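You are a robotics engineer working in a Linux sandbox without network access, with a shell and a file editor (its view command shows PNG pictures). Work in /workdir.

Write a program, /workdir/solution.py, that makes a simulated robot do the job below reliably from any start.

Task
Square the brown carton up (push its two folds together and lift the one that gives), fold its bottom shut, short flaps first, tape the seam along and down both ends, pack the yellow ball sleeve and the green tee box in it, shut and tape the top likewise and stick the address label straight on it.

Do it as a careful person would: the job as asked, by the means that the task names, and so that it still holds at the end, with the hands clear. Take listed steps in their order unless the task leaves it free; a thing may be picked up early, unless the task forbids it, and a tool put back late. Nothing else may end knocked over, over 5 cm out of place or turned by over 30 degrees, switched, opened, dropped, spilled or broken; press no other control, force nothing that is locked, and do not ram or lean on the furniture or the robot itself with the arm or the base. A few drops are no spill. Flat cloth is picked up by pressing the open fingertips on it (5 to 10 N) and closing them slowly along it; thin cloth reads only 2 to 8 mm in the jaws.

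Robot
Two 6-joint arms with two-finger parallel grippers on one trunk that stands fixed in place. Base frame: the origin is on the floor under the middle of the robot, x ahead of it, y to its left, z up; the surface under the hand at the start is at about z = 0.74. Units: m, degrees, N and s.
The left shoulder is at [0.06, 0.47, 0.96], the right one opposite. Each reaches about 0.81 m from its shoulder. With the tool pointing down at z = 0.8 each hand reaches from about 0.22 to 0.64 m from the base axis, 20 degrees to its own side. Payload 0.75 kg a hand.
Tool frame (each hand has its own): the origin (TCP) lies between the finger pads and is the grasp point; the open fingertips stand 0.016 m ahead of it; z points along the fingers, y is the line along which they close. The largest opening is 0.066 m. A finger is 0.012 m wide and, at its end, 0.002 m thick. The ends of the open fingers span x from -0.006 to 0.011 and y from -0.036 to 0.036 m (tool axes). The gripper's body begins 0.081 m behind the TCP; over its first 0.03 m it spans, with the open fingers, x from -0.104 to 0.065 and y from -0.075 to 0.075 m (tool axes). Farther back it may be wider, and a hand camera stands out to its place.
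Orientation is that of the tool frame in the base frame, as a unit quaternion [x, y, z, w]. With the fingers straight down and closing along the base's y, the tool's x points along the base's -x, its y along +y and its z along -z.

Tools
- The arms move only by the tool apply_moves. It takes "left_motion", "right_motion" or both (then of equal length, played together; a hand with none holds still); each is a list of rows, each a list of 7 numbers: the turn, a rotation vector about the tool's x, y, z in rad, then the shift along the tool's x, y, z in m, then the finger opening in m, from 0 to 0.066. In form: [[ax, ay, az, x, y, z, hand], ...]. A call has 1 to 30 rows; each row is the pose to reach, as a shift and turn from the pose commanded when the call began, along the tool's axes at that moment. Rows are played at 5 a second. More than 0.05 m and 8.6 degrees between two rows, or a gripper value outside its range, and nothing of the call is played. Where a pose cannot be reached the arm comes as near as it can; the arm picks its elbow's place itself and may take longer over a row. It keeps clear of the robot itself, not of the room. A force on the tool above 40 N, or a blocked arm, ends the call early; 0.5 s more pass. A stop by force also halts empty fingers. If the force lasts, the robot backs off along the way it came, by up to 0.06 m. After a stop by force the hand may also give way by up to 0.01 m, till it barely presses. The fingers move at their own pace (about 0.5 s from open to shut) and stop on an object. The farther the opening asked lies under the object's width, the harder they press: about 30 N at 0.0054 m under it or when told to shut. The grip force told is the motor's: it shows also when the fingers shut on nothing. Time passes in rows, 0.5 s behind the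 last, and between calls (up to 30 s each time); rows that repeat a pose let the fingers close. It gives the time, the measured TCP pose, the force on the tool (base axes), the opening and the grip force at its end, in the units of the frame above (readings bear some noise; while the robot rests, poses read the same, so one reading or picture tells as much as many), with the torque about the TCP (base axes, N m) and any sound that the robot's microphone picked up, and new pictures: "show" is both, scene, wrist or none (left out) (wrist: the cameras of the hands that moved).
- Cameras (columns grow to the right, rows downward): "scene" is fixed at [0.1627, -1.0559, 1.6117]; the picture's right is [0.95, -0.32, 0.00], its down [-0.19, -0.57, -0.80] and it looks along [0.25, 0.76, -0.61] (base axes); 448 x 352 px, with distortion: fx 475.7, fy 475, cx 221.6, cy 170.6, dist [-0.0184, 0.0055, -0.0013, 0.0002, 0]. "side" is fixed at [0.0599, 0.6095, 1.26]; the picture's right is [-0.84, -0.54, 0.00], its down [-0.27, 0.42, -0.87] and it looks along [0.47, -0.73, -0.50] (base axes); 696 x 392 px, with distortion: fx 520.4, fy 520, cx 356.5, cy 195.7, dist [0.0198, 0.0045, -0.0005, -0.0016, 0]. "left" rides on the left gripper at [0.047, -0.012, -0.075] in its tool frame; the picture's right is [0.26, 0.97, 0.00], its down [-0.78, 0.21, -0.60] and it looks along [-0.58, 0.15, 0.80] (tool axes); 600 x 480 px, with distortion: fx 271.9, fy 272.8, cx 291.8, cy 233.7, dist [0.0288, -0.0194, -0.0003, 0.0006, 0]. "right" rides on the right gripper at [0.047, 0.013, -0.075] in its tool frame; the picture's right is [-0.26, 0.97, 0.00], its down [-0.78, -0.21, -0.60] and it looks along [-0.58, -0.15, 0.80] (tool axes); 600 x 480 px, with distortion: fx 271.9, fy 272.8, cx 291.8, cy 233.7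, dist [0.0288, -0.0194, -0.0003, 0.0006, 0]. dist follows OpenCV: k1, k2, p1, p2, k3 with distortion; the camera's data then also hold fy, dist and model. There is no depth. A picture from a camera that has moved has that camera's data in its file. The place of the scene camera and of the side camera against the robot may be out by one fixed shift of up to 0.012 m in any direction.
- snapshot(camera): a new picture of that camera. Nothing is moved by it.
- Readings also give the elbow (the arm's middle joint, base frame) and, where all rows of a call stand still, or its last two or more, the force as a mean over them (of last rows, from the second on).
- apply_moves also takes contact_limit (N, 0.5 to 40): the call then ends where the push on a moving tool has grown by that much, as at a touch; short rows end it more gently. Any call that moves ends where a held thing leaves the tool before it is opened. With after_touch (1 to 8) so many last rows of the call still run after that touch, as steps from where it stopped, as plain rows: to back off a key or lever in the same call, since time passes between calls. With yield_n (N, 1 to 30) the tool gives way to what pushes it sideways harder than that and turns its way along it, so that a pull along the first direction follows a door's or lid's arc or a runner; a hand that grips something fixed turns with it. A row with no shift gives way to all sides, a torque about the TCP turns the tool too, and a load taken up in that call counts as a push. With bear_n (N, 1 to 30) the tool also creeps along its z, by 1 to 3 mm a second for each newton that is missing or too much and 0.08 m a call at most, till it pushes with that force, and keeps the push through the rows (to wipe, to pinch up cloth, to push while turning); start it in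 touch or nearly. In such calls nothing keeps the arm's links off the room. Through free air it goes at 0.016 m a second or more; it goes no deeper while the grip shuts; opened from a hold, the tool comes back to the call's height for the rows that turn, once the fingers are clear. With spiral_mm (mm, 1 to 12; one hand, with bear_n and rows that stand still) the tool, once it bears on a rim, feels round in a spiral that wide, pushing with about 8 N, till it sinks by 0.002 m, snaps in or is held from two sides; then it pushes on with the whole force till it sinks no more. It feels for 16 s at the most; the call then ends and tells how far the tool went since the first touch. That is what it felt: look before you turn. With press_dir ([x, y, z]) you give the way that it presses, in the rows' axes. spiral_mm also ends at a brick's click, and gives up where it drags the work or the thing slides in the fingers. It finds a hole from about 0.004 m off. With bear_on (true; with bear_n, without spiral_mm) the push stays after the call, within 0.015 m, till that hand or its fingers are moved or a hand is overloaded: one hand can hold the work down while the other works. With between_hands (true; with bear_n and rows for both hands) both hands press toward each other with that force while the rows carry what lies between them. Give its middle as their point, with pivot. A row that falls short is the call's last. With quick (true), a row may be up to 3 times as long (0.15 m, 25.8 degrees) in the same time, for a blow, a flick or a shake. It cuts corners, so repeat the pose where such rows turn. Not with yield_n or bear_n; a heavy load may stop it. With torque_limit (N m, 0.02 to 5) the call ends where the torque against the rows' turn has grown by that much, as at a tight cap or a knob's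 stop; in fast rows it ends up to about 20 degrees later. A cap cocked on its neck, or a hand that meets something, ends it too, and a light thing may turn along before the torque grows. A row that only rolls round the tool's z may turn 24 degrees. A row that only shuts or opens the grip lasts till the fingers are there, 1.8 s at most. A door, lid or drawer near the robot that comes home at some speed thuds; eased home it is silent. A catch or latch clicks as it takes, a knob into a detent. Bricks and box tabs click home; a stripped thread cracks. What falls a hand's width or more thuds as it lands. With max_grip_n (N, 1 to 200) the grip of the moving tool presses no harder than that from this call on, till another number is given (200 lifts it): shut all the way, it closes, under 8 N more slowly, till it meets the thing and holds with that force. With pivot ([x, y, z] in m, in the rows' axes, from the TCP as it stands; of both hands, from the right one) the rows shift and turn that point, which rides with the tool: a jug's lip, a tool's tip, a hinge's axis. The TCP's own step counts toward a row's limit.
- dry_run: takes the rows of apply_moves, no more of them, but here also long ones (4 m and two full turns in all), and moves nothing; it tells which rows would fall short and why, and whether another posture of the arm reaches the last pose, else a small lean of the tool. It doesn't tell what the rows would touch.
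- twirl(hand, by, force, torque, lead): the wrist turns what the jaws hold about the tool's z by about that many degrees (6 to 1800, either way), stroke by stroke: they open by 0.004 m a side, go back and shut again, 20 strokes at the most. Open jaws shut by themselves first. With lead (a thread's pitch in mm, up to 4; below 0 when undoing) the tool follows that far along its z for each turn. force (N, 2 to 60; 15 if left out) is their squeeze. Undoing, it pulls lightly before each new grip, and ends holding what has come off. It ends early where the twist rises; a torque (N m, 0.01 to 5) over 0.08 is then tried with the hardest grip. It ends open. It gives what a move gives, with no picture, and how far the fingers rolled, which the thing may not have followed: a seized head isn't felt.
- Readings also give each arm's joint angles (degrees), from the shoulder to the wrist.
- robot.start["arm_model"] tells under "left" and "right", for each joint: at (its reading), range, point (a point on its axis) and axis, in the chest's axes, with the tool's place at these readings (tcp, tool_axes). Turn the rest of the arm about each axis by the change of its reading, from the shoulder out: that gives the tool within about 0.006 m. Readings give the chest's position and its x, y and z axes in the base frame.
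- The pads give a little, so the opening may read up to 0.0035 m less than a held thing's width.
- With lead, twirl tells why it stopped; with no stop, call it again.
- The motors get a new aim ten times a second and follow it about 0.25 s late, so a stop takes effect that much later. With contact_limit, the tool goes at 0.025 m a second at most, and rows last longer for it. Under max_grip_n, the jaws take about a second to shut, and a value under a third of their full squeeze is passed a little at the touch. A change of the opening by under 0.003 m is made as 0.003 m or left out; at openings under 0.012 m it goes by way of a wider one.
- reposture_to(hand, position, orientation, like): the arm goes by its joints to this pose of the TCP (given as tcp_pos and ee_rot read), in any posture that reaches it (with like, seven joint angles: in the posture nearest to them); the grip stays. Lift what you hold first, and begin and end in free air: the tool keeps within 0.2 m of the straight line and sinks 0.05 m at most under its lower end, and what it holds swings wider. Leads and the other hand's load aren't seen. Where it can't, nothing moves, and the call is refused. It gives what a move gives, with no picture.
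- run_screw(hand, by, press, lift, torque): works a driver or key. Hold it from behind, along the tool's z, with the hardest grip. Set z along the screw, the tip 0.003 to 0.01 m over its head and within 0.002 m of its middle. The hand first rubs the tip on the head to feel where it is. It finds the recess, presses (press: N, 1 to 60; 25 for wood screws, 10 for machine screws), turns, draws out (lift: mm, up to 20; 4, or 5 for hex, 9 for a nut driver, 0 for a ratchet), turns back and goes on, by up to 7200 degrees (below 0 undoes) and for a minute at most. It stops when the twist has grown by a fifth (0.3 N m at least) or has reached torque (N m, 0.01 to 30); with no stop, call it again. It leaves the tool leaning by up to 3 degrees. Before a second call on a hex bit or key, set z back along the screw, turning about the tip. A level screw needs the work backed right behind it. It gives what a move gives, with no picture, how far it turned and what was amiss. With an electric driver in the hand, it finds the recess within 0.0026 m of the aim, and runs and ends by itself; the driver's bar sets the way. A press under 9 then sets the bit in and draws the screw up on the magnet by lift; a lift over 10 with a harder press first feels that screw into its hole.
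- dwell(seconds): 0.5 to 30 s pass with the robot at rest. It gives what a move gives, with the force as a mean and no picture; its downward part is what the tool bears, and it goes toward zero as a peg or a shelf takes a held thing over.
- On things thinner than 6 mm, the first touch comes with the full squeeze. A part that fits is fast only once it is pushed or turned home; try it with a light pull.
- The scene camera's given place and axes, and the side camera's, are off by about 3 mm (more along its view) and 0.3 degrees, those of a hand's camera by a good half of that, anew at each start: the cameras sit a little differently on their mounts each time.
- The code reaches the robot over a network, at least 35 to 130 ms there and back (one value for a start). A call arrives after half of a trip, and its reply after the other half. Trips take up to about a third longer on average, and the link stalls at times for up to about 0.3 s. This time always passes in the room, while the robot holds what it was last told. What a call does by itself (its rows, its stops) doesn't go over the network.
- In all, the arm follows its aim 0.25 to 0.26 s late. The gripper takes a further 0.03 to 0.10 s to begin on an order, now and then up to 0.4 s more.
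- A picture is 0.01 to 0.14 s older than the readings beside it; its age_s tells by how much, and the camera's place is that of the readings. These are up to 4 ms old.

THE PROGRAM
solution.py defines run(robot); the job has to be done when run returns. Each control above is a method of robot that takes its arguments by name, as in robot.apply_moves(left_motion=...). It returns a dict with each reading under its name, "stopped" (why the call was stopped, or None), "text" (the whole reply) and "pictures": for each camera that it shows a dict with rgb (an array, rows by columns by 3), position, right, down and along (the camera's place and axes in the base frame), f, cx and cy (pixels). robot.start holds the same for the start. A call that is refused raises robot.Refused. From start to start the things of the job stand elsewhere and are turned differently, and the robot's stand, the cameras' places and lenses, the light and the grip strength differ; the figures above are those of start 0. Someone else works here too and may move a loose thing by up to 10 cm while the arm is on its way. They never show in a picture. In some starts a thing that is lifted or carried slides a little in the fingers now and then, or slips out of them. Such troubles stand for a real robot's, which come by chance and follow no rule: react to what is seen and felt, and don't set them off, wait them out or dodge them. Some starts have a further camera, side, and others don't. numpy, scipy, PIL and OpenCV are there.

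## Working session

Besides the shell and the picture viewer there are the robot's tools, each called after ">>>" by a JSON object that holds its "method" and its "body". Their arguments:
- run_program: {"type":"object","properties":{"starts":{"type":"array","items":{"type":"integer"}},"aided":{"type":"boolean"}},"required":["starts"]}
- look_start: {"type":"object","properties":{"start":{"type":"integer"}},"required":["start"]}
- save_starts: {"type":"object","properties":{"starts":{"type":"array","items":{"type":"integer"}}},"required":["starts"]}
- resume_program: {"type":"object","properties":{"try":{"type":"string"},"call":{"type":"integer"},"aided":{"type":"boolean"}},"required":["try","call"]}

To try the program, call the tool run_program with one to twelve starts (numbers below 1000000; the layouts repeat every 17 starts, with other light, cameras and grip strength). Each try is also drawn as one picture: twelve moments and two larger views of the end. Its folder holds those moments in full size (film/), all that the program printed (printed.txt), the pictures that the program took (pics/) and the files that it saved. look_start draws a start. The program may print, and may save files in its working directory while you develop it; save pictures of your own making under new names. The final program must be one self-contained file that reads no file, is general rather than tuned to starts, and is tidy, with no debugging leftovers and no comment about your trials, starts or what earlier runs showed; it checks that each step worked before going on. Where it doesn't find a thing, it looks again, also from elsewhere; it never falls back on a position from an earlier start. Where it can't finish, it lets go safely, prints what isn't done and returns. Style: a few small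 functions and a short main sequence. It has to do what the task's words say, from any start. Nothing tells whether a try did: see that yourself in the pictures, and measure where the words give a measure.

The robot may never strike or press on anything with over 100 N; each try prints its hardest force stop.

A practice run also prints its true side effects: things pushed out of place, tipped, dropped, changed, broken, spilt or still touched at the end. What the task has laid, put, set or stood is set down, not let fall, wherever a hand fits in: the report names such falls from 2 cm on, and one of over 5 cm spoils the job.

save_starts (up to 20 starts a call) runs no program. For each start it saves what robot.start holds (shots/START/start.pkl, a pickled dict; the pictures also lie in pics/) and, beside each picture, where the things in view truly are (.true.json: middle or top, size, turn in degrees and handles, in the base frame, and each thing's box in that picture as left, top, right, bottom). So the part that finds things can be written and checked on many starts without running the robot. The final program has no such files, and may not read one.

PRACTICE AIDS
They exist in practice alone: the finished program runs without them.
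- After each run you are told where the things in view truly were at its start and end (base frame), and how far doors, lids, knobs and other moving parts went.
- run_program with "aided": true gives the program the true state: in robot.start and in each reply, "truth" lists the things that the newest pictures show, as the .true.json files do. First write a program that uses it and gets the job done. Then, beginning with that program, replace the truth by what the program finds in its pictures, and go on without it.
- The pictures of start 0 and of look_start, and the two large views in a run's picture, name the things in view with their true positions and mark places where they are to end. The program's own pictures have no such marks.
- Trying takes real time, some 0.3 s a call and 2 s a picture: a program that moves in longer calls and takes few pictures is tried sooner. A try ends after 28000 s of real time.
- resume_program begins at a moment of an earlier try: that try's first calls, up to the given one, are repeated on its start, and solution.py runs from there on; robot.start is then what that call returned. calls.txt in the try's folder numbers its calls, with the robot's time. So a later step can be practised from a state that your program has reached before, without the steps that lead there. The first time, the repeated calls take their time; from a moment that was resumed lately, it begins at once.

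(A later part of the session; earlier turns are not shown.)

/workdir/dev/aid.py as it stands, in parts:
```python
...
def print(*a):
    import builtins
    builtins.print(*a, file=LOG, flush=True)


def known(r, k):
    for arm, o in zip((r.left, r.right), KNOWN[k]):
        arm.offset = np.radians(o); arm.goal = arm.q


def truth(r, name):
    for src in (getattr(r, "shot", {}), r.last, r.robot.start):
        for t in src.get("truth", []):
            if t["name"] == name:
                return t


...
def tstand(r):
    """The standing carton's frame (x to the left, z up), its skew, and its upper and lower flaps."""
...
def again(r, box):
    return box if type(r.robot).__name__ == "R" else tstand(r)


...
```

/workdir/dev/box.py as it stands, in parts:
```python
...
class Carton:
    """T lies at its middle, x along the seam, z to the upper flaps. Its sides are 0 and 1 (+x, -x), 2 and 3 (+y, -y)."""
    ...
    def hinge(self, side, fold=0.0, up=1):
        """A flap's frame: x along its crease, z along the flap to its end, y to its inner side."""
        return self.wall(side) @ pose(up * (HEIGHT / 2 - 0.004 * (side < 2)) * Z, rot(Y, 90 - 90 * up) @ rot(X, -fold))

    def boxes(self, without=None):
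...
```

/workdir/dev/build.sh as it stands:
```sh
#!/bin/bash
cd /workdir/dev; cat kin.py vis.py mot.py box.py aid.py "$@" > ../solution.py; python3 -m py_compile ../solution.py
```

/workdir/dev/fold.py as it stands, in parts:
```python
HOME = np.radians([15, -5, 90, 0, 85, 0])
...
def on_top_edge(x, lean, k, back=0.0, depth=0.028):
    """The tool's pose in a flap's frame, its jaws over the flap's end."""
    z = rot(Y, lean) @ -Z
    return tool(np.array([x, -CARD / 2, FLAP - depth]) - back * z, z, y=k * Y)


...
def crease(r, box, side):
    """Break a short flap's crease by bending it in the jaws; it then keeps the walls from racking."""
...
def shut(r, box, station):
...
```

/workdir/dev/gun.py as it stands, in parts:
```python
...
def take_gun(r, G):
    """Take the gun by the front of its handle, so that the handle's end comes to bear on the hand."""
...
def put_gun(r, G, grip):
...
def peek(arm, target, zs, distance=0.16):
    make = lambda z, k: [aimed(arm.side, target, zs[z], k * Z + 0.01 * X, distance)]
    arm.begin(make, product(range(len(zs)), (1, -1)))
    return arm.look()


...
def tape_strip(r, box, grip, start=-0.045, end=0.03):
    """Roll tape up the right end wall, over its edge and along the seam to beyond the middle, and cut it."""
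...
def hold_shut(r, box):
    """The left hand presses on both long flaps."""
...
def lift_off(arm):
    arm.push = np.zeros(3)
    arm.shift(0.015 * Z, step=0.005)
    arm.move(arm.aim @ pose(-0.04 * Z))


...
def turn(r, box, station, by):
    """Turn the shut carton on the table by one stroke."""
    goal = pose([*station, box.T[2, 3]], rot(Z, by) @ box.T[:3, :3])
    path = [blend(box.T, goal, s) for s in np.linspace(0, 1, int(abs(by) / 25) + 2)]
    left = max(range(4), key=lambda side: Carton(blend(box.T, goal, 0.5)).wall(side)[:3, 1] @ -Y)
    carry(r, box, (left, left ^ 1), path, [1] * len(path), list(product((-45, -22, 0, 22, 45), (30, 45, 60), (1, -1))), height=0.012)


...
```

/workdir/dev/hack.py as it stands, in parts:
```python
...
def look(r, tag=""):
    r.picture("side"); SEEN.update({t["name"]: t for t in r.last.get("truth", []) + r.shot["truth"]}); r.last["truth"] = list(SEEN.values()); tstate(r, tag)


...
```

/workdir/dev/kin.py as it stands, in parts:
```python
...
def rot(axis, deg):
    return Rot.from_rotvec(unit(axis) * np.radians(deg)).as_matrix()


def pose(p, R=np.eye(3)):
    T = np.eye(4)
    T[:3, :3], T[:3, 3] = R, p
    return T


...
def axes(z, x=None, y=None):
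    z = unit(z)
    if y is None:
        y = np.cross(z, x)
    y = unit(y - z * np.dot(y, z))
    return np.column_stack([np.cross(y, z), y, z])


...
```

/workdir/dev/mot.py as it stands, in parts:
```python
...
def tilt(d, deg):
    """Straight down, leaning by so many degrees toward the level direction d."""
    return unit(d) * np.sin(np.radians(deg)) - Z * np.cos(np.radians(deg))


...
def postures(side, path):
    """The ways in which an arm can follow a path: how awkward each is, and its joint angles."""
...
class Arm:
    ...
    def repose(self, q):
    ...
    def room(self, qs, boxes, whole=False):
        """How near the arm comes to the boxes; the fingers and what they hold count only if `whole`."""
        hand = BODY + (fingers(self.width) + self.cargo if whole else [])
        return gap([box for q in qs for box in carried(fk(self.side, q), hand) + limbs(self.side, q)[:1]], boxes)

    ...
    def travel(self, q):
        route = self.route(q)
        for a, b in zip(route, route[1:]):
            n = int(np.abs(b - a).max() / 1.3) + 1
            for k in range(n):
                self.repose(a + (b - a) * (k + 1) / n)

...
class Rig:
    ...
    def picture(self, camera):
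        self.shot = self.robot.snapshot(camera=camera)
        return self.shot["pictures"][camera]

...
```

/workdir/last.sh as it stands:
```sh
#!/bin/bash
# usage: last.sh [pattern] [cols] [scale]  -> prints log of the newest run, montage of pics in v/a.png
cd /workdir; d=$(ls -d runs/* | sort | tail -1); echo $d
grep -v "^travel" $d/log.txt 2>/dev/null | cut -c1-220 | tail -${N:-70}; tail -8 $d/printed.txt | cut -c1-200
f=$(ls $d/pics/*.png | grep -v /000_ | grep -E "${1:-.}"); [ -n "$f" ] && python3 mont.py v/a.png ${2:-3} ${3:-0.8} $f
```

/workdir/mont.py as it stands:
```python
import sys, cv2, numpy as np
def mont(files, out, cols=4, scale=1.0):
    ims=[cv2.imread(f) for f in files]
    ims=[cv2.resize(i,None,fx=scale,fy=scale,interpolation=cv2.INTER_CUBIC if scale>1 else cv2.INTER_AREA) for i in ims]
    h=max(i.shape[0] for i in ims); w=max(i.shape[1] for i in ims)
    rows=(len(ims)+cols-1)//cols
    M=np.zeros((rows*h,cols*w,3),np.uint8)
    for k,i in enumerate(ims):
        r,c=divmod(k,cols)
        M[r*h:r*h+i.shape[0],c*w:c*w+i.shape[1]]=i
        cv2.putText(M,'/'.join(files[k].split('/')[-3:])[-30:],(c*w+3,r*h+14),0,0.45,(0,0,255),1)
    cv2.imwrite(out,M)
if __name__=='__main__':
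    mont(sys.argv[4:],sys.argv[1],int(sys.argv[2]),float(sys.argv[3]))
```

View /workdir/v/a.png

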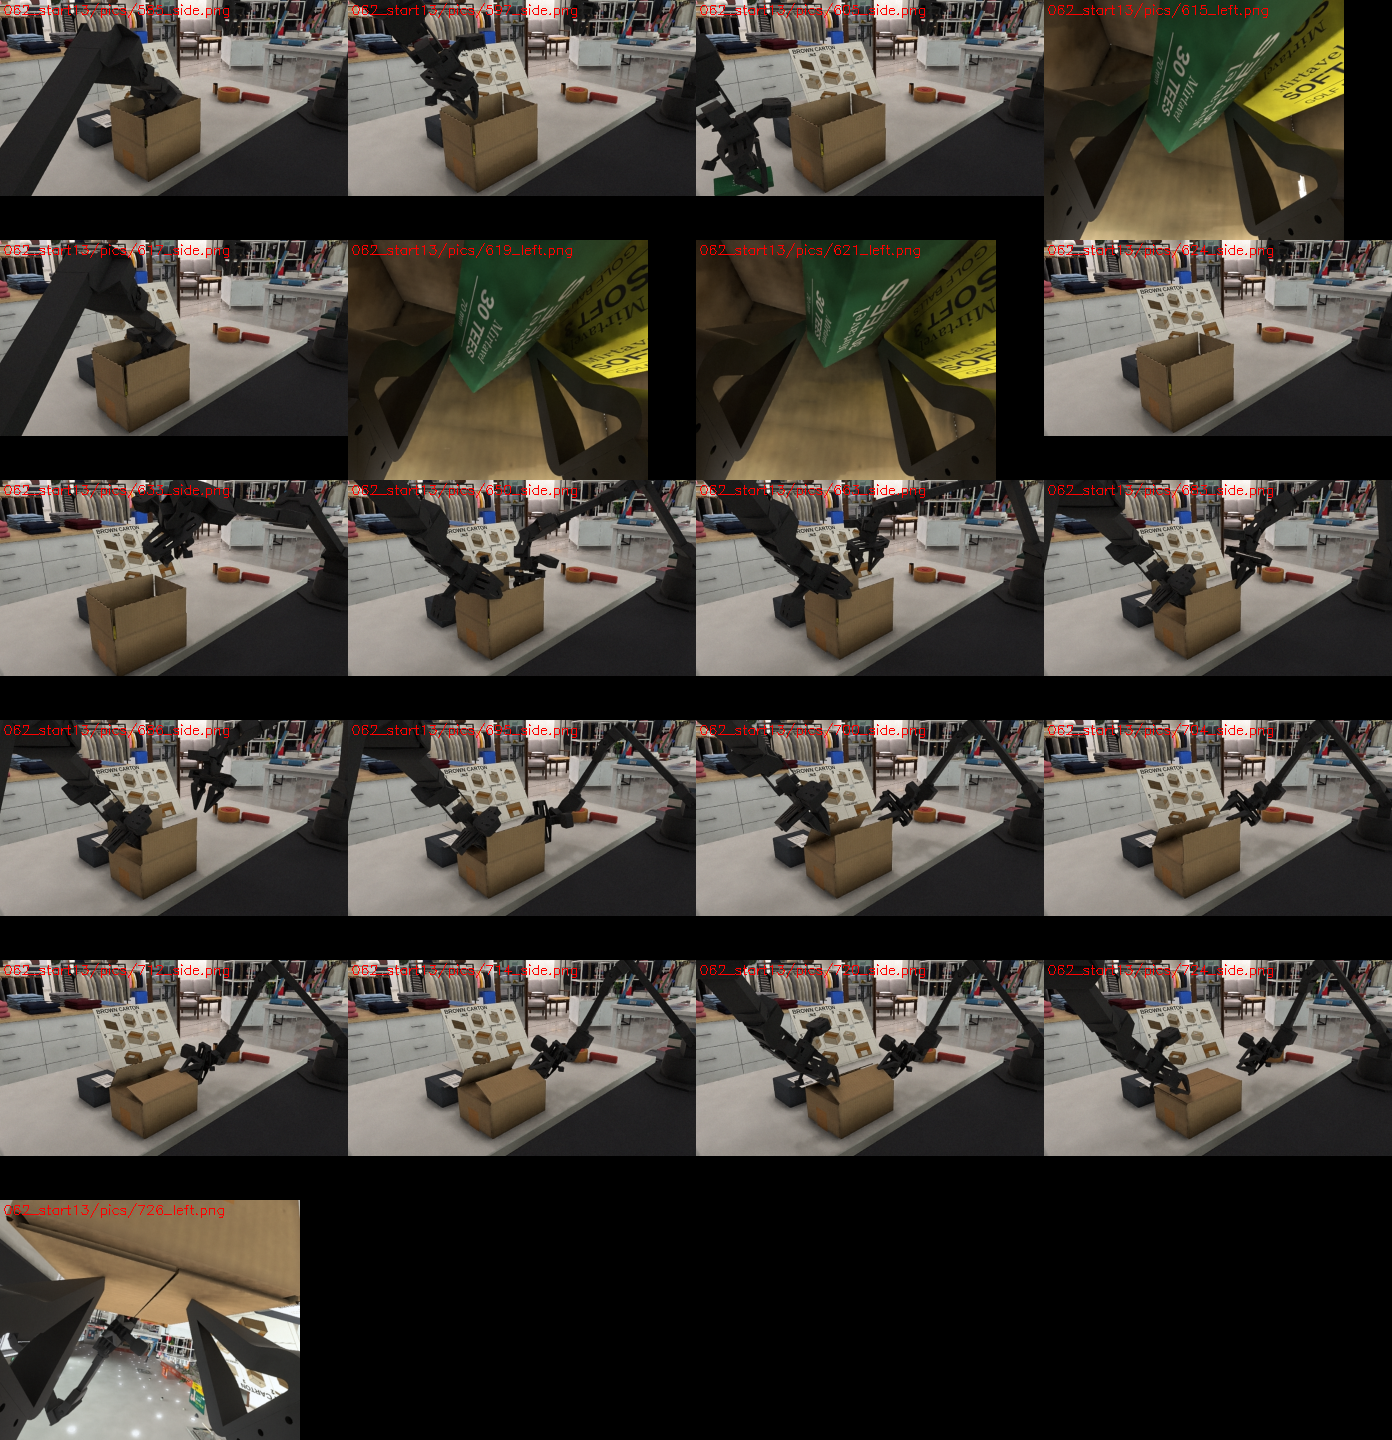

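```bash
cd /workdir/dev; cat > e4.py <<'E'


def run(robot):
    r = Rig(robot); known(r, 13)
    le, ri = r.arms
    for z, skew in ((0.792, 90), (0.866, 90), (0.866, 80)):
        box = Carton(pose([0.41, -0.03, z], axes(Z, x=Y)), skew)
        side = 1
        for x, lean, k in product((-0.035, 0, 0.035), (-45, -30, 0, 30), (1, -1)):
            path = [box.hinge(side, a) @ on_top_edge(x, lean, k) for a in np.linspace(0, 42, 4)]
            for c, qs in postures("right", path):
                print(z, skew, x, lean, k, round(c, 2), [round(1000 * ri.room(qs, [b])) for b in box.boxes(side) if ri.room(qs, [b]) < 0.03]); break
E
./build.sh hack.py fold.py gun.py pack.py e4.py; python3 mock.py ../runs/061_start13; awk '{printf "%s | ", $0; if (NR%3==0) print ""}' /tmp/mock/log.txt; cd ..; ls runs/062_start13/pics | head -30 | tr '\n' ' '; python3 mont.py v/a.png 2 1.5 runs/062_start13/pics/59[89]_scene.png runs/062_start13/pics/605_side.png
```

```text
MOCK ok 0 calls 0 s
0.792 90 -0.035 -45 1 0.09 [4] | 0.792 90 -0.035 -45 -1 0.09 [-1] | 0.792 90 -0.035 -30 1 0.06 [-18] | 
0.792 90 -0.035 -30 -1 0.08 [-18] | 0.792 90 0 -45 1 0.09 [17, -23] | 0.792 90 0 -45 -1 0.09 [17, -23] | 
0.792 90 0 -30 1 0.06 [-14] | 0.792 90 0 -30 -1 0.09 [-2] | 0.792 90 0.035 -45 1 0.08 [25, -18] | 
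0.792 90 0.035 -45 -1 0.09 [29, -10] | 0.792 90 0.035 -30 1 0.11 [-4] | 0.792 90 0.035 -30 -1 0.14 [-22, 28] | 
0.866 90 -0.035 -45 1 0.08 [4] | 0.866 90 -0.035 -45 -1 0.09 [-1] | 0.866 90 -0.035 -30 1 0.06 [-18] | 
0.866 90 -0.035 -30 -1 0.09 [-18] | 0.866 90 0 -45 1 0.08 [17, -23] | 0.866 90 0 -45 -1 0.09 [17, -23] | 
0.866 90 0 -30 1 0.06 [-14] | 0.866 90 0 -30 -1 0.09 [-2] | 0.866 90 0.035 -45 1 0.07 [25, -18] | 
0.866 90 0.035 -45 -1 0.09 [29, -10] | 0.866 90 0.035 -30 1 0.06 [-4] | 0.866 90 0.035 -30 -1 0.1 [-22, 28] | 
0.866 80 -0.035 -45 1 0.08 [22, -20] | 0.866 80 -0.035 -45 -1 0.09 [22, -20] | 0.866 80 -0.035 -30 1 0.33 [-16] | 
0.866 80 -0.035 -30 -1 0.35 [-16] | 0.866 80 0 -45 1 0.08 [24, -14] | 0.866 80 0 -45 -1 0.09 [24, -10] | 
0.866 80 0 -30 1 0.38 [-24] | 0.866 80 0 -30 -1 0.4 [-9] | 0.866 80 0.035 -45 1 0.08 [27, -12] | 
0.866 80 0.035 -45 -1 0.09 [22, -25] | 0.866 80 0.035 -30 1 1.27 [10, 28] | 0.866 80 0.035 -30 -1 1.3 [-29, 19] | 
585_side.json 585_side.png 597_side.json 597_side.png 598_scene.json 598_scene.png 605_side.json 605_side.png 615_left.json 615_left.png 617_side.json 617_side.png 618_scene.json 618_scene.png 619_left.json 619_left.png 621_left.json 621_left.png 624_side.json 624_side.png 633_side.json 633_side.png 650_side.json 650_side.png 663_side.json 663_side.png 683_side.json 683_side.png 686_side.json 686_side.png 
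```

View /workdir/v/a.png

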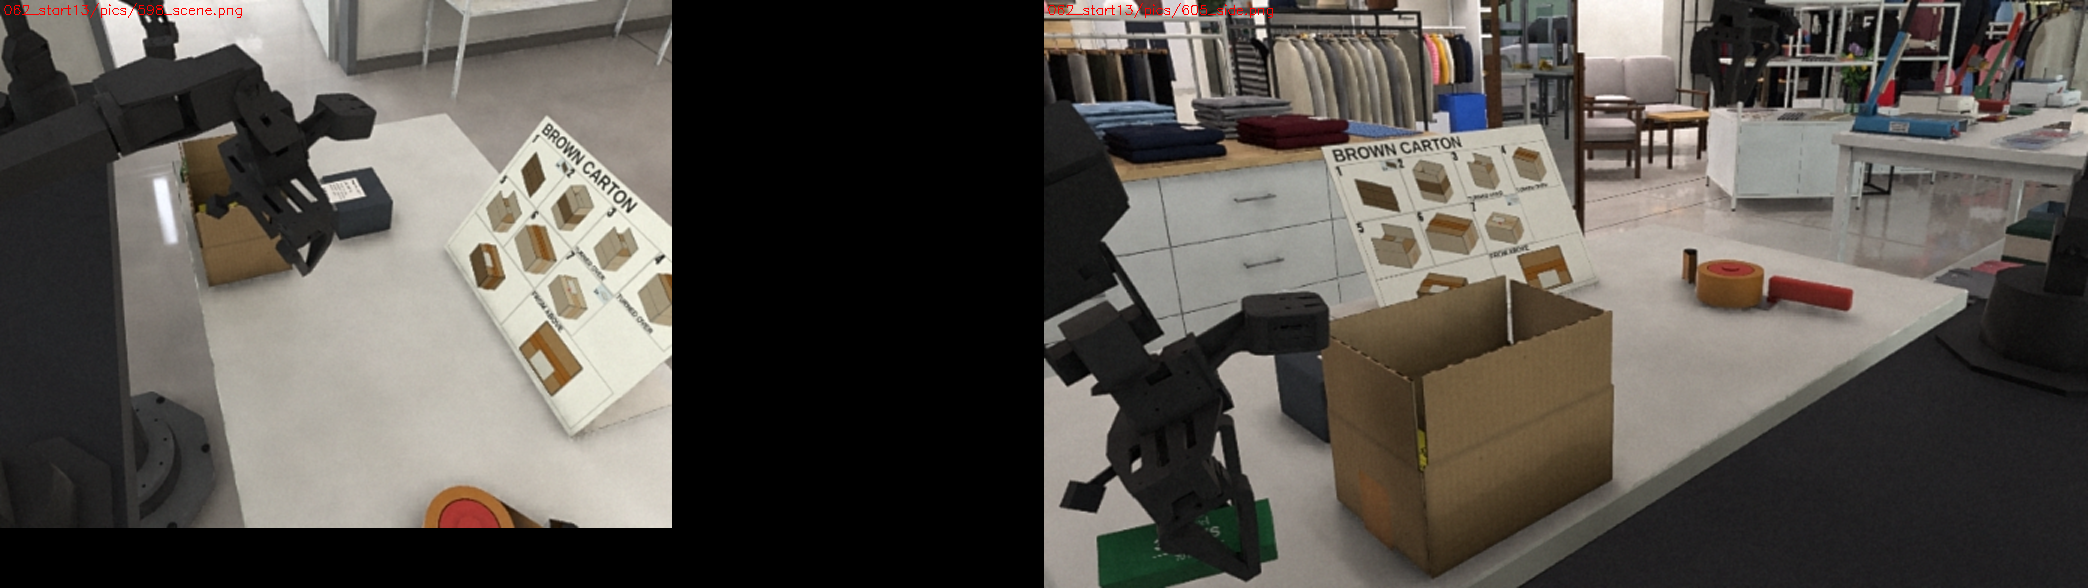

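```bash
cd /workdir
cat dev/e2.py; tail -3 runs/062_start13/calls.txt | cut -c1-150; python3 -c "
import cv2
im=cv2.imread('runs/062_start13/pics/598_scene.png')[190:300,290:420]
cv2.imwrite('v/a.png',cv2.resize(im,None,fx=5,fy=5,interpolation=cv2.INTER_CUBIC))"
```

```text
def run(robot):
    import pickle
    np.set_printoptions(suppress=True, linewidth=200)
    r = Rig(robot)
    rng = np.random.default_rng(1)
    log = []
    D = axes(-Z, y=Y)
    r.repose("left", pose([0.3, 0.4, 1.0], D)); r.repose("right", pose([0.3, -0.4, 1.0], D))
    for s in ("right", "left"):
        n = 0
        while n < 70:
            C = r.cmd[s]
            if n % 3 == 0:
                p = [rng.uniform(.25, .5), -SIGN[s] * rng.uniform(-0.1, .55), rng.uniform(.9, 1.08)]
                R = rot(rng.normal(size=3) * [1, 1, .01], rng.uniform(0, 70)) @ rot(Z, rng.uniform(-90, 90)) @ D
                T = pose(p, R)
            else:
                T = pose(C[:3, 3] + rng.normal(size=3) * rng.choice([.004, .015]), rot(rng.normal(size=3), rng.choice([0, 3])) @ C[:3, :3])
            q = r.q(s); ok = True
            qs = []
            for P in r.line(s, [T]):
                q2 = ik(s, P, q)
                if q2 is None or np.abs(q2 - q).max() > .35 or q2[2] < .45 or abs(q2[4]) < .25 or P[2, 3] < .89 or P[0,3]>.53: ok = False; break
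                q = q2; qs.append(q)
            if not ok:
                continue
            r.move(s, T); n += 1
            log.append((s, qs, r.q(s), r.tcp(s), T, r.force(s), r.last[s + "_ft_torque"]))
        r.repose(s, pose([0.3, -SIGN[s] * 0.4, 1.0], D))
    print(r.last["text"])
    pickle.dump(log, open("track.pkl", "wb"))
    s = "right"
    r.move(s, pose([0.33, -0.45, 0.83], D), grip=0); rep(r, s)
    print(r.last["text"]); print({k: v for k, v in r.last.items() if k not in ("text", "truth")})
    t = robot.apply_moves(right_motion=[[0, 0, 0, 0, 0, 0.01 * k, 0] for k in range(1, 12)], contact_limit=4); r.last = t
    print(t["text"]); print([k for k in t]); rep(r, s, "touch")
    r.last = robot.apply_moves(right_motion=[[0] * 7] * 3); rep(r, s, "still")
    r.last = robot.apply_moves(right_motion=[[0, 0, 0, 0, 0, -0.04, 0]] * 3); rep(r, s, "up .04")
    r.last = robot.apply_moves(right_motion=[[0, 0, 0, 0, 0, 0.03, 0]] * 3); rep(r, s, "down .03")
    for k in range(5):
        r.last = robot.apply_moves(right_motion=[[0, 0, 0, 0, 0, 0.006, 0]] * 3); rep(r, s, "down .006")
        print(r.last["stopped"])
    for k in range(4):
        r.last = robot.apply_moves(right_motion=[[0, 0, 0, 0, 0.008, 0, 0]] * 3); rep(r, s, "side .008")
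    r.last = robot.apply_moves(right_motion=[[0, 0, 0, 0, 0, -0.05, 0], [0, 0, 0, 0, 0, -0.1, 0]]); rep(r, s, "up .1")
    print(robot.dry_run(right_motion=[[0, 0, 0, -0.1, 0, 0, 0], [0, 0, 0, -0.5, 0, 0, 0]]))
656 902.5 s snapshot
657 902.6 s snapshot
658 902.6 s snapshot
```

View /workdir/v/a.png

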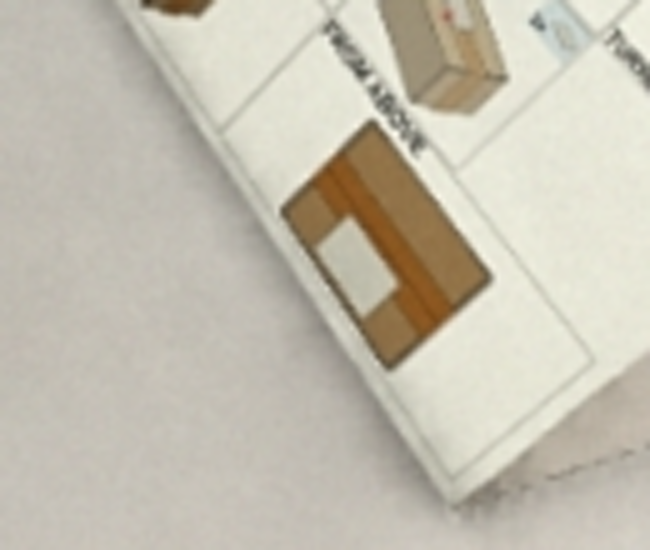

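```bash
cd /workdir; ls runs/054_start13 runs/054_start13/.. | head -20; cat dev/e5.py; grep -n "roller" runs/054_start13/log.txt | head -3 | cut -c1-200
```

```text
runs/054_start13:
begin.txt
calls.txt
data.pkl
film
film.png
log.txt
pics
printed.txt
solution.py

runs/054_start13/..:
002_start5
003_start5
004_start1
005_start5
006_start8
007_start12
008_start10
009_start10

def run(robot):
    import pickle
    r = Rig(robot)
    B = tcarton(r)
    c = at(B, [-0.075, -0.07, 0])
    rng = np.random.default_rng(3)
    out = []
    D = axes(-Z, y=Y)
    r.goto("left", pose([0.3, 0.4, 1.05], D))
    for s, n in (("right", 14), ("left", 8)):
        k = 0
        while k < n:
            eye = c + [rng.uniform(-.25, .05), rng.uniform(-.2, .2) - SIGN[s] * 0.0 + (0.1 if s == "left" else 0), rng.uniform(.25, .36)]
            T = pose(eye, axes(c - eye, x=Y) @ rot(Z, rng.uniform(0, 360)) @ rot(X, -18)) @ inv(CAM[s])
            q = ik(s, T, np.array([0, 0, 1, 0, 1, 0]))
            if q is None or T[2, 3] < 0.9 or T[0, 3] > 0.52 or T[2, 2] > -0.3 or abs(q[3]) > 1.8: continue
            try: r.repose(s, T, q)
            except robot.Refused: continue
            p = r.snap(s); k += 1
            out.append((s, r.q(s), r.tcp(s), p, r.last[s + "_wrist_force"], q))
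        r.goto(s, pose([0.3, -SIGN[s] * 0.4, 1.05], D))
    pickle.dump((robot.start["truth"], out), open("cal.pkl", "wb"))
7: roller [ 452. -207.  936.] grip [-58. -20.  -4.] z [ 0.62 -0.   -0.79] F [ 1.  2. -6.] M [ 0.14  0.07 -0.02] w 0.0218 err [ 0.  1. -1.] [0.358, -0.047, 0.866] []
8:press 8 roller [ 437. -167.  874.] grip [-59. -19.  -4.] z [ 0.61 -0.06 -0.79] F [-3. -8. -5.] M [-0.71 -0.07 -0.13] w 0.023 err [ 2. -2.  1.] [0.358, -0.047, 0.866] []
9:press 11 roller [ 438. -167.  870.] grip [-59. -19.  -4.] z [ 0.61 -0.1  -0.78] F [ 5.  2. -4.] M [-0.75 -0.11 -0.13] w 0.0241 err [ 1. -0. -4.] [0.358, -0.047, 0.866] ['heard: rip']
```

```bash
cd /workdir; sed -n '/^def run/,$p' runs/054_start13/solution.py; cut -c1-200 runs/054_start13/log.txt | grep -v travel | sed -n 1,22p
```

```text
def run(robot):
    r = Rig(robot); known(r, 13)
    le, ri = r.arms
    ri.repose(ri.goal)
    box = tstand(r)
    le.push = le.pushed = -16 * Z; le.way = np.zeros(6)
    G = pose([0.524, -0.626, 0.769], rot(Z, 10)); station = (0.435, -0.04)
    grip = tape_strip(r, box, take_gun(r, G))
    put_gun(r, G, grip); lift_off(le); r.picture("scene")
    C = box.T
    for by in (45, 90, 45):
        turn(r, box, station, by)
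    box = again(r, box)
    if box.T[1, 0] < 0: box.T = box.T @ pose(0 * Z, rot(Z, 180))
    hold_shut(r, box)
    grip = tape_strip(r, box, take_gun(r, G))
    put_gun(r, G, grip); lift_off(le); r.picture("scene")
    box = again(r, box)
    flip(r, box, station)
    r.picture("scene")
 t=422 walls 90.1 90.1 | bot LRFB   90   90   90   90 | top    1    0    1    1 [0.358, -0.047, 0.866] -89.0 90
choose right [] cost 0.10 room 5 [-34.  20. 117.  55.  28. -90.]
 r pos [ 0.473 -0.653  0.766] err [ 0. -1.  0.] [-0.  0.  0.] F [-3.  1.  4.] w 0.0218 q [ -34.   31.  117.   75.   23. -113.]
choose right [] cost 0.09 room 58 [  47.   -9.  102.  -48.   52. -116.]
 roller [ 452. -207.  936.] grip [-58. -20.  -4.] z [ 0.62 -0.   -0.79] F [ 1.  2. -6.] M [ 0.14  0.07 -0.02] w 0.0218 err [ 0.  1. -1.] [0.358, -0.047, 0.866] []
press 8 roller [ 437. -167.  874.] grip [-59. -19.  -4.] z [ 0.61 -0.06 -0.79] F [-3. -8. -5.] M [-0.71 -0.07 -0.13] w 0.023 err [ 2. -2.  1.] [0.358, -0.047, 0.866] []
press 11 roller [ 438. -167.  870.] grip [-59. -19.  -4.] z [ 0.61 -0.1  -0.78] F [ 5.  2. -4.] M [-0.75 -0.11 -0.13] w 0.0241 err [ 1. -0. -4.] [0.358, -0.047, 0.866] ['heard: rip']
up roller [ 438. -165.  917.] grip [-59. -20.  -4.] z [ 0.61 -0.11 -0.79] F [ 1. -3. -6.] M [-0.61 -0.09  0.09] w 0.0247 err [ 2. -1. -3.] [0.358, -0.047, 0.866] ['heard: rip, rip']
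corner roller [ 442. -169.  939.] grip [-62. -20.  -4.] z [ 0.64 -0.03 -0.77] F [-0.  1. -6.] M [ 0.02  0.01 -0.09] w 0.0221 err [ 0.  2. -2.] [0.358, -0.047, 0.866] []
 roller [ 442. -169.  939.] grip [-62. -20.  -4.] z [ 0.64 -0.03 -0.77] F [-0.  1. -6.] M [ 0.02  0.01 -0.09] w 0.0221 err [ 0.  2. -2.] [0.358, -0.047, 0.866] []
top -2.0 roller [ 436. -141.  930.] grip [-62. -20.  -5.] z [ 0.64 -0.02 -0.77] F [3. 3. 4.] M [ 0.09  0.08 -0.1 ] w 0.0221 err [ 1. -1. -0.] [0.358, -0.047, 0.866] []
roll roller [436. -86. 930.] grip [-62. -20.  -5.] z [ 0.63 -0.02 -0.78] F [-2. -6.  2.] M [ 0.28 -0.03  0.09] w 0.0221 err [ 3. -3. -0.] [0.358, -0.047, 0.866] ['heard: rip']
roll roller [436. -16. 930.] grip [-61. -20.  -4.] z [ 0.64 -0.02 -0.77] F [-3. -6. -1.] M [ 0.21 -0.06  0.08] w 0.0221 err [ 3. -2. -1.] [0.358, -0.047, 0.866] ['heard: rip, rip']
cut roller [ 431.  -17. 1028.] grip [-60. -20.  -4.] z [ 0.63 -0.03 -0.78] F [ 4.  5. -0.] M [-0.17  0.03 -0.09] w 0.0221 err [ 1.  2. -2.] [0.358, -0.047, 0.866] ['heard: snap']
 roller [ 431.  -17. 1028.] grip [-60. -20.  -4.] z [ 0.63 -0.03 -0.78] F [ 4.  5. -0.] M [-0.17  0.03 -0.09] w 0.0221 err [ 1.  2. -2.] [0.358, -0.047, 0.866] ['heard: snap']
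choose right [] cost 0.11 room 41 [ -36.   16.  120. -117.  -29.   84.]
refused [-11.   4. 108. -98.  13.  58.] [ -42.    6.  118. -120.  -21.  129.]
{'name': 'red tape gun', 'centre': [0.524, -0.629, 0.778], 'size': [0.307, 0.125, 0.058], 'yaw': 10.0, 'tilt': 2, 'foot_top_z': [0.743, 0.813], 'handles': [[0.435, -0.663, 0.781]]}
 r pos [ 0.469 -0.656  0.767] err [-0.  0. -0.] [-0. -0.  0.] F [-3.  2.  2.] w 0.0221 q [-36.  31. 120. -85. -25.  49.]
{'name': 'red tape gun', 'centre': [0.524, -0.63, 0.769], 'size': [0.307, 0.125, 0.058], 'yaw': 10.0, 'tilt': 0, 'foot_top_z': [0.74, 0.798], 'handles': [[0.435, -0.663, 0.769]]}
choose left [ 0 30 -1] cost 0.18 room 51 [ 26.  28. 106. -96. -51.  55.]
choose right [-45  45  -1] cost 0.35 room 65 [ 23.  14. 132. -55. -35. -23.]
```

```bash
cd /workdir/dev; cat > e3.py <<'E'


def run(robot):
    r = Rig(robot); known(r, 13)
    le, ri = r.arms
    ri.grip = 0.025
    ri.repose(ri.goal)
    box = tstand(r)
    le.push = le.pushed = -16 * Z; le.way = np.zeros(6)
    G = pose([0.524, -0.63, 0.769], rot(Z, 10)); station = (0.42, -0.04)
    grip = tape_strip(r, box, take_gun(r, G))
    put_gun(r, G, grip); lift_off(le); r.picture("scene")
    for by in (45, 90, 45):
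        turn(r, box, station, by)
    box = again(r, box)
    if box.T[1, 0] < 0: box.T = box.T @ pose(0 * Z, rot(Z, 180))
    hold_shut(r, box)
    grip = tape_strip(r, box, take_gun(r, G))
    put_gun(r, G, grip); lift_off(le); le.travel(HOME); r.picture("scene"); look(r)
    t = truth(r, "address label")
    peek(le, np.array(t["centre"]), [tilt(X - Y, 50), tilt(X - 0.5 * Y, 60)], 0.13)
    peek(ri, np.array(t["centre"]) - 0.02 * X, [tilt(X + 2 * Y, 70), tilt(X + 3 * Y, 75)], 0.2)
E
./build.sh hack.py fold.py gun.py pack.py e3.py; grep -n "58\b" ../runs/062_start13/calls.txt | tail -1; grep -n "truth" ../runs/054_start13/log.txt | head -1; tail -30 ../runs/054_start13/log.txt | grep "red tape" | cut -c1-100
```

```text
658:658 902.6 s snapshot
```

>>> {"method": "resume_program", "body": {"try": "runs/062_start13", "call": 656, "aided": true}}

```text
start 13: the program crashed; ended at 1066 s after 135 calls; force stops 2, the hardest at 61 N; side effects: none; picture: runs/063_start13/film.png
truly, at the start (base frame, m): brown carton middle [0.48, -0.225, 0.742], turned -90.0 degrees; yellow ball sleeve middle [0.494, 0.112, 0.763], turned -171.0 degrees; brown carton inside top [0.435, -0.225, 0.818], turned -90.0 degrees; green tee box middle [0.455, -0.009, 0.755], turned 73.0 degrees; address label middle [0.601, 0.03, 0.815], turned -90.0 degrees; brown carton back bottom flap middle [0.391, -0.375, 0.751], turned to 0.0 degrees (shut 90.0, open 0.0); brown carton front bottom flap middle [0.391, -0.225, 0.742], turned to 0.0 degrees (shut 90.0, open 0.0); brown carton left bottom flap middle [0.395, -0.195, 0.748], turned to 0.0 degrees (shut 90.0, open 0.0); brown carton right bottom flap middle [0.395, -0.405, 0.744], turned to -0.0 degrees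 (shut 90.0, open 0.0); brown carton back wall middle [0.48, -0.375, 0.751], turned to 178.0 degrees (shut 90.0, open 0.0); brown carton left wall middle [0.48, -0.195, 0.748], turned to 2.0 degrees (shut 90.0, open 0.0); brown carton right wall middle [0.48, -0.405, 0.744], turned to 2.0 degrees (shut 90.0, open 0.0); brown carton back top flap middle [0.569, -0.375, 0.751], turned to 0.0 degrees (shut 90.0, open 0.0); brown carton left top flap middle [0.565, -0.195, 0.748], turned to 0.0 degrees (shut 90.0, open 0.0); brown carton front top flap middle [0.569, -0.225, 0.742], turned to 0.0 degrees (shut 90.0, open 0.0); brown carton right top flap middle [0.565, -0.405, 0.744], turned to -0.0 degrees (shut 90.0, open 0.0)
truly, at the end (base frame, m): brown carton middle [0.562, -0.114, 0.792], turned -153.0 degrees; yellow ball sleeve middle [0.482, -0.074, 0.77], turned -62.0 degrees; address label middle [0.642, 0.091, 0.815], turned -111.0 degrees; brown carton right top flap middle [0.466, -0.076, 0.839], turned to 89.9 degrees (shut 90.0, open 0.0); brown carton front top flap middle [0.544, -0.079, 0.843], turned to 90.2 degrees (shut 90.0, open 0.0); brown carton right wall middle [0.432, -0.093, 0.792], turned to 90.0 degrees (shut 90.0, open 0.0); red tape gun middle [0.524, -0.632, 0.769], turned 10.0 degrees
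truly, parts that move: brown carton back bottom flap turns from 90 (shut) to 0 (open) degrees: 0 at the start, 0 to 90.2 on the way, 90 at the end; brown carton front bottom flap turns from 90 (shut) to 0 (open) degrees: 0 at the start, 0 to 90.2 on the way, 90 at the end; brown carton left bottom flap turns from 90 (shut) to 0 (open) degrees: 0 at the start, 0 to 89.9 on the way, 89.7 at the end; brown carton right bottom flap turns from 90 (shut) to 0 (open) degrees: -0 at the start, -0 to 89.9 on the way, 89.7 at the end; brown carton back wall turns from 90 (shut) to 0 (open) degrees: 178 at the start, 89.8 to 178 on the way, 90 at the end; brown carton left wall turns from 90 (shut) to 0 (open) degrees: 2 at the start, 2 to 90.2 on the way, 90 at the end; brown carton right wall turns from 90 (shut) to 0 (open) degrees: 2 at the start, 2 to 90.2 on the way, 90 at the end; brown carton back top flap turns from 90 (shut) to 0 (open) degrees: 0 at the start, -0.4 to 90.3 on the way, 90.2 at the end
Traceback (most recent call last):
  File "solution.py", line 1229, in run
    hold_shut(r, box)
    ~~~~~~~~~^^^^^^^^
  File "solution.py", line 1118, in hold_shut
    o = arm.begin(lambda *o: [hand(*o, 0.04), hand(*o, 0.0)], product((30, 40, 45), (1, -1)), penalty=lambda lean, k: 1 - lean / 100)
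  File "solution.py", line 525, in begin
    option, q = self.choose(make, list(options), **rules)
                ~~~~~~~~~~~^^^^^^^^^^^^^^^^^^^^^^^^^^^^^^
  File "solution.py", line 464, in choose
    raise Failed(f"the {self.side} hand cannot reach {make(*options[0])[-1][:3, 3].round(3)}")
<run_path>.Failed: the left hand cannot reach [ 0.604 -0.017  0.859]
```

```bash
cd /workdir; N=90 ./last.sh "side" 5 0.4 | cut -c1-190
```

```text
runs/063_start13
 t=904 walls 90.0 90.0 | bot LRFB   90   90   90   90 | top   90   90   90   90 [0.343, -0.029, 0.792] 91.0 90
choose right [] cost 0.10 room 5 [-34.  20. 116.  55.  29. -90.]
 r pos [ 0.472 -0.656  0.765] err [-1.  1. -1.] [0. 0. 0.] F [-2.  3.  2.] w 0.0218 q [ -34.   31.  117.   76.   24. -113.]
choose right [] cost 0.09 room 53 [ 51.  -5. 113. -60.  48. -97.]
 roller [ 434. -186.  866.] grip [-59. -19.  -5.] z [ 0.61 -0.   -0.8 ] F [ 3.  5. -4.] M [ 0.07  0.07 -0.14] w 0.0218 err [2. 3. 4.] [0.343, -0.029, 0.792] []
press 8 roller [ 421. -150.  800.] grip [-60. -19.  -5.] z [ 0.6  -0.06 -0.8 ] F [-3. -8. -4.] M [-0.7  -0.11 -0.13] w 0.023 err [ 1. -1.  0.] [0.343, -0.029, 0.792] []
press 11 roller [ 422. -150.  795.] grip [-61. -19.  -6.] z [ 0.61 -0.09 -0.79] F [ 4.  2. -5.] M [-0.68 -0.06 -0.17] w 0.0239 err [ 0. -0. -4.] [0.343, -0.029, 0.792] []
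press 14 roller [ 423. -151.  795.] grip [-61. -20.  -5.] z [ 0.6  -0.11 -0.8 ] F [ 4.  2. -5.] M [-0.82 -0.11 -0.12] w 0.0247 err [ 2. -2. -4.] [0.343, -0.029, 0.792] ['heard: rip']
up roller [ 419. -148.  845.] grip [-60. -21.  -5.] z [ 0.58 -0.14 -0.8 ] F [-0. -3. -6.] M [-0.4  -0.04  0.13] w 0.0256 err [ 1. -0. -1.] [0.343, -0.029, 0.792] ['heard: rip']
corner roller [ 422. -155.  864.] grip [-63. -20.  -7.] z [ 0.62 -0.03 -0.78] F [ 3.  5. -4.] M [ 0.03 -0.03 -0.09] w 0.0221 err [-0.  2. -3.] [0.343, -0.029, 0.792] ['heard: rip']
 roller [ 422. -155.  864.] grip [-63. -20.  -7.] z [ 0.62 -0.03 -0.78] F [ 3.  5. -4.] M [ 0.03 -0.03 -0.09] w 0.0221 err [-0.  2. -3.] [0.343, -0.029, 0.792] ['heard: rip']
top -2.3 roller [ 421. -119.  857.] grip [-63. -20.  -8.] z [ 0.62 -0.02 -0.79] F [-1. -1.  7.] M [ 0.18  0.15 -0.1 ] w 0.022 err [ 1.  1. -0.] [0.343, -0.029, 0.792] []
roll roller [420. -66. 857.] grip [-62. -20.  -7.] z [ 0.61 -0.02 -0.79] F [-2. -4.  1.] M [ 0.24 -0.05  0.13] w 0.022 err [ 2. -2. -0.] [0.343, -0.029, 0.792] ['heard: rip']
roll roller [419.   2. 856.] grip [-62. -20.  -7.] z [ 0.61 -0.02 -0.79] F [-2. -6.  1.] M [ 0.25 -0.09  0.12] w 0.022 err [ 2. -2. -1.] [0.343, -0.029, 0.792] ['heard: rip, rip']
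cut roller [417.   0. 953.] grip [-61. -20.  -7.] z [ 0.61 -0.03 -0.79] F [ 4.  6. -3.] M [-0.17 -0.04 -0.09] w 0.022 err [-0.  2. -3.] [0.343, -0.029, 0.792] ['heard: snap']
 roller [417.   0. 953.] grip [-61. -20.  -7.] z [ 0.61 -0.03 -0.79] F [ 4.  6. -3.] M [-0.17 -0.04 -0.09] w 0.022 err [-0.  2. -3.] [0.343, -0.029, 0.792] ['heard: snap']
choose right [] cost 0.11 room 40 [ -36.   16.  119. -120.  -29.   87.]
refused [ -10.    4.  112. -104.   10.   66.] [ -42.    7.  117. -123.  -22.  132.]
{'name': 'red tape gun', 'centre': [0.524, -0.632, 0.777], 'size': [0.307, 0.125, 0.058], 'yaw': 11.0, 'tilt': 3, 'foot_top_z': [0.742, 0.812], 'handles': [[0.435, -0.666, 0.78]]}
 r pos [ 0.467 -0.659  0.764] err [-0.  1. -0.] [-0.  0.  0.] F [-4.  3.  4.] w 0.022 q [-36.  31. 120. -88. -25.  51.]
{'name': 'red tape gun', 'centre': [0.524, -0.632, 0.769], 'size': [0.307, 0.125, 0.058], 'yaw': 10.0, 'tilt': 0, 'foot_top_z': [0.74, 0.798], 'handles': [[0.435, -0.666, 0.769]]}
choose left [-22  45  -1] cost 0.29 room 26 [  25.   40.   94. -120.  -60.   86.]
choose right [-45  45  -1] cost 0.47 room 44 [ 28.  28. 134. -35. -44. -43.]
carry t=980 walls 90.0 90.0 | bot LRFB   90   90   90   90 | top   90   90   90   90 [0.341, -0.028, 0.792] 91.0 90
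carry t=981 walls 90.0 90.0 | bot LRFB   90   90   90   90 | top   90   90   90   90 [0.341, -0.028, 0.792] 91.0 90
carry t=982 walls 90.0 90.0 | bot LRFB   90   90   90   90 | top   90   90   90   90 [0.364, -0.051, 0.792] 113.0 90
carry t=984 walls 90.0 90.0 | bot LRFB   90   90   90   90 | top   90   90   90   90 [0.393, -0.049, 0.792] 129.0 90
let go t=987 walls 90.0 90.0 | bot LRFB   90   90   90   90 | top   90   90   90   90 [0.392, -0.048, 0.792] 129.0 90
choose left [22 60 -1] cost 1.16 room 28 [  32.   54.   57.   40.   61. -126.]
choose right [-22  45  -1] cost 0.53 room 11 [ 65.  22. 132.  65. -33. -62.]
refused [ 38.  -6. 115.  11.  14. -20.] [ 61.  -8. 139.  22. -57. -41.]
carry t=1015 walls 90.0 90.0 | bot LRFB   90   90   90   90 | top   90   90   90   90 [0.39, -0.055, 0.792] 128.0 90
carry t=1016 walls 90.0 90.0 | bot LRFB   90   90   90   90 | top   90   90   90   90 [0.39, -0.055, 0.792] 128.0 90
carry t=1017 walls 90.0 90.0 | bot LRFB   90   90   90   90 | top   90   90   90   90 [0.39, -0.055, 0.792] 128.0 90
carry t=1019 walls 90.0 90.0 | bot LRFB   90   90   90   90 | top   90   90   90   90 [0.396, -0.054, 0.792] 130.0 90
carry t=1021 walls 90.0 90.0 | bot LRFB   90   90   90   90 | top   90   90   90   90 [0.417, -0.032, 0.792] 129.0 90
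carry t=1023 walls 90.0 90.0 | bot LRFB   90   90   90   90 | top   90   90   90   90 [0.436, -0.036, 0.792] 149.0 90
let go t=1026 walls 90.0 90.0 | bot LRFB   90   90   90   90 | top   90   90   90   90 [0.452, -0.065, 0.792] 159.0 90
choose left [45 60 -1] cost 0.55 room 57 [  27.   48.   78. -109.  -44.   10.]
choose right [ 0 45 -1] cost 0.18 room 16 [ 55.  16. 141.  18. -22. -10.]
carry t=1051 walls 90.0 90.0 | bot LRFB   90   90   90   90 | top   90   90   90   90 [0.516, -0.147, 0.792] -167.0 90
carry t=1052 walls 90.0 90.0 | bot LRFB   90   90   90   90 | top   90   90   90   90 [0.516, -0.147, 0.792] -167.0 90
carry t=1054 walls 90.0 90.0 | bot LRFB   90   90   90   90 | top   90   90   90   90 [0.52, -0.146, 0.792] -166.0 90
carry t=1055 walls 90.0 90.0 | bot LRFB   90   90   90   90 | top   90   90   90   90 [0.562, -0.114, 0.792] -153.0 90
let go t=1058 walls 90.0 90.0 | bot LRFB   90   90   90   90 | top   90   90   90   90 [0.562, -0.114, 0.792] -153.0 90
 t=1066 walls 90.0 90.0 | bot LRFB   90   90   90   90 | top   90   90   90   90 [0.562, -0.114, 0.792] -153.0 90
  File "solution.py", line 1118, in hold_shut
    o = arm.begin(lambda *o: [hand(*o, 0.04), hand(*o, 0.0)], product((30, 40, 45), (1, -1)), penalty=lambda lean, k: 1 - lean / 100)
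  File "solution.py", line 525, in begin
    option, q = self.choose(make, list(options), **rules)
                ~~~~~~~~~~~^^^^^^^^^^^^^^^^^^^^^^^^^^^^^^
  File "solution.py", line 464, in choose
    raise Failed(f"the {self.side} hand cannot reach {make(*options[0])[-1][:3, 3].round(3)}")
<run_path>.Failed: the left hand cannot reach [ 0.604 -0.017  0.859]
```

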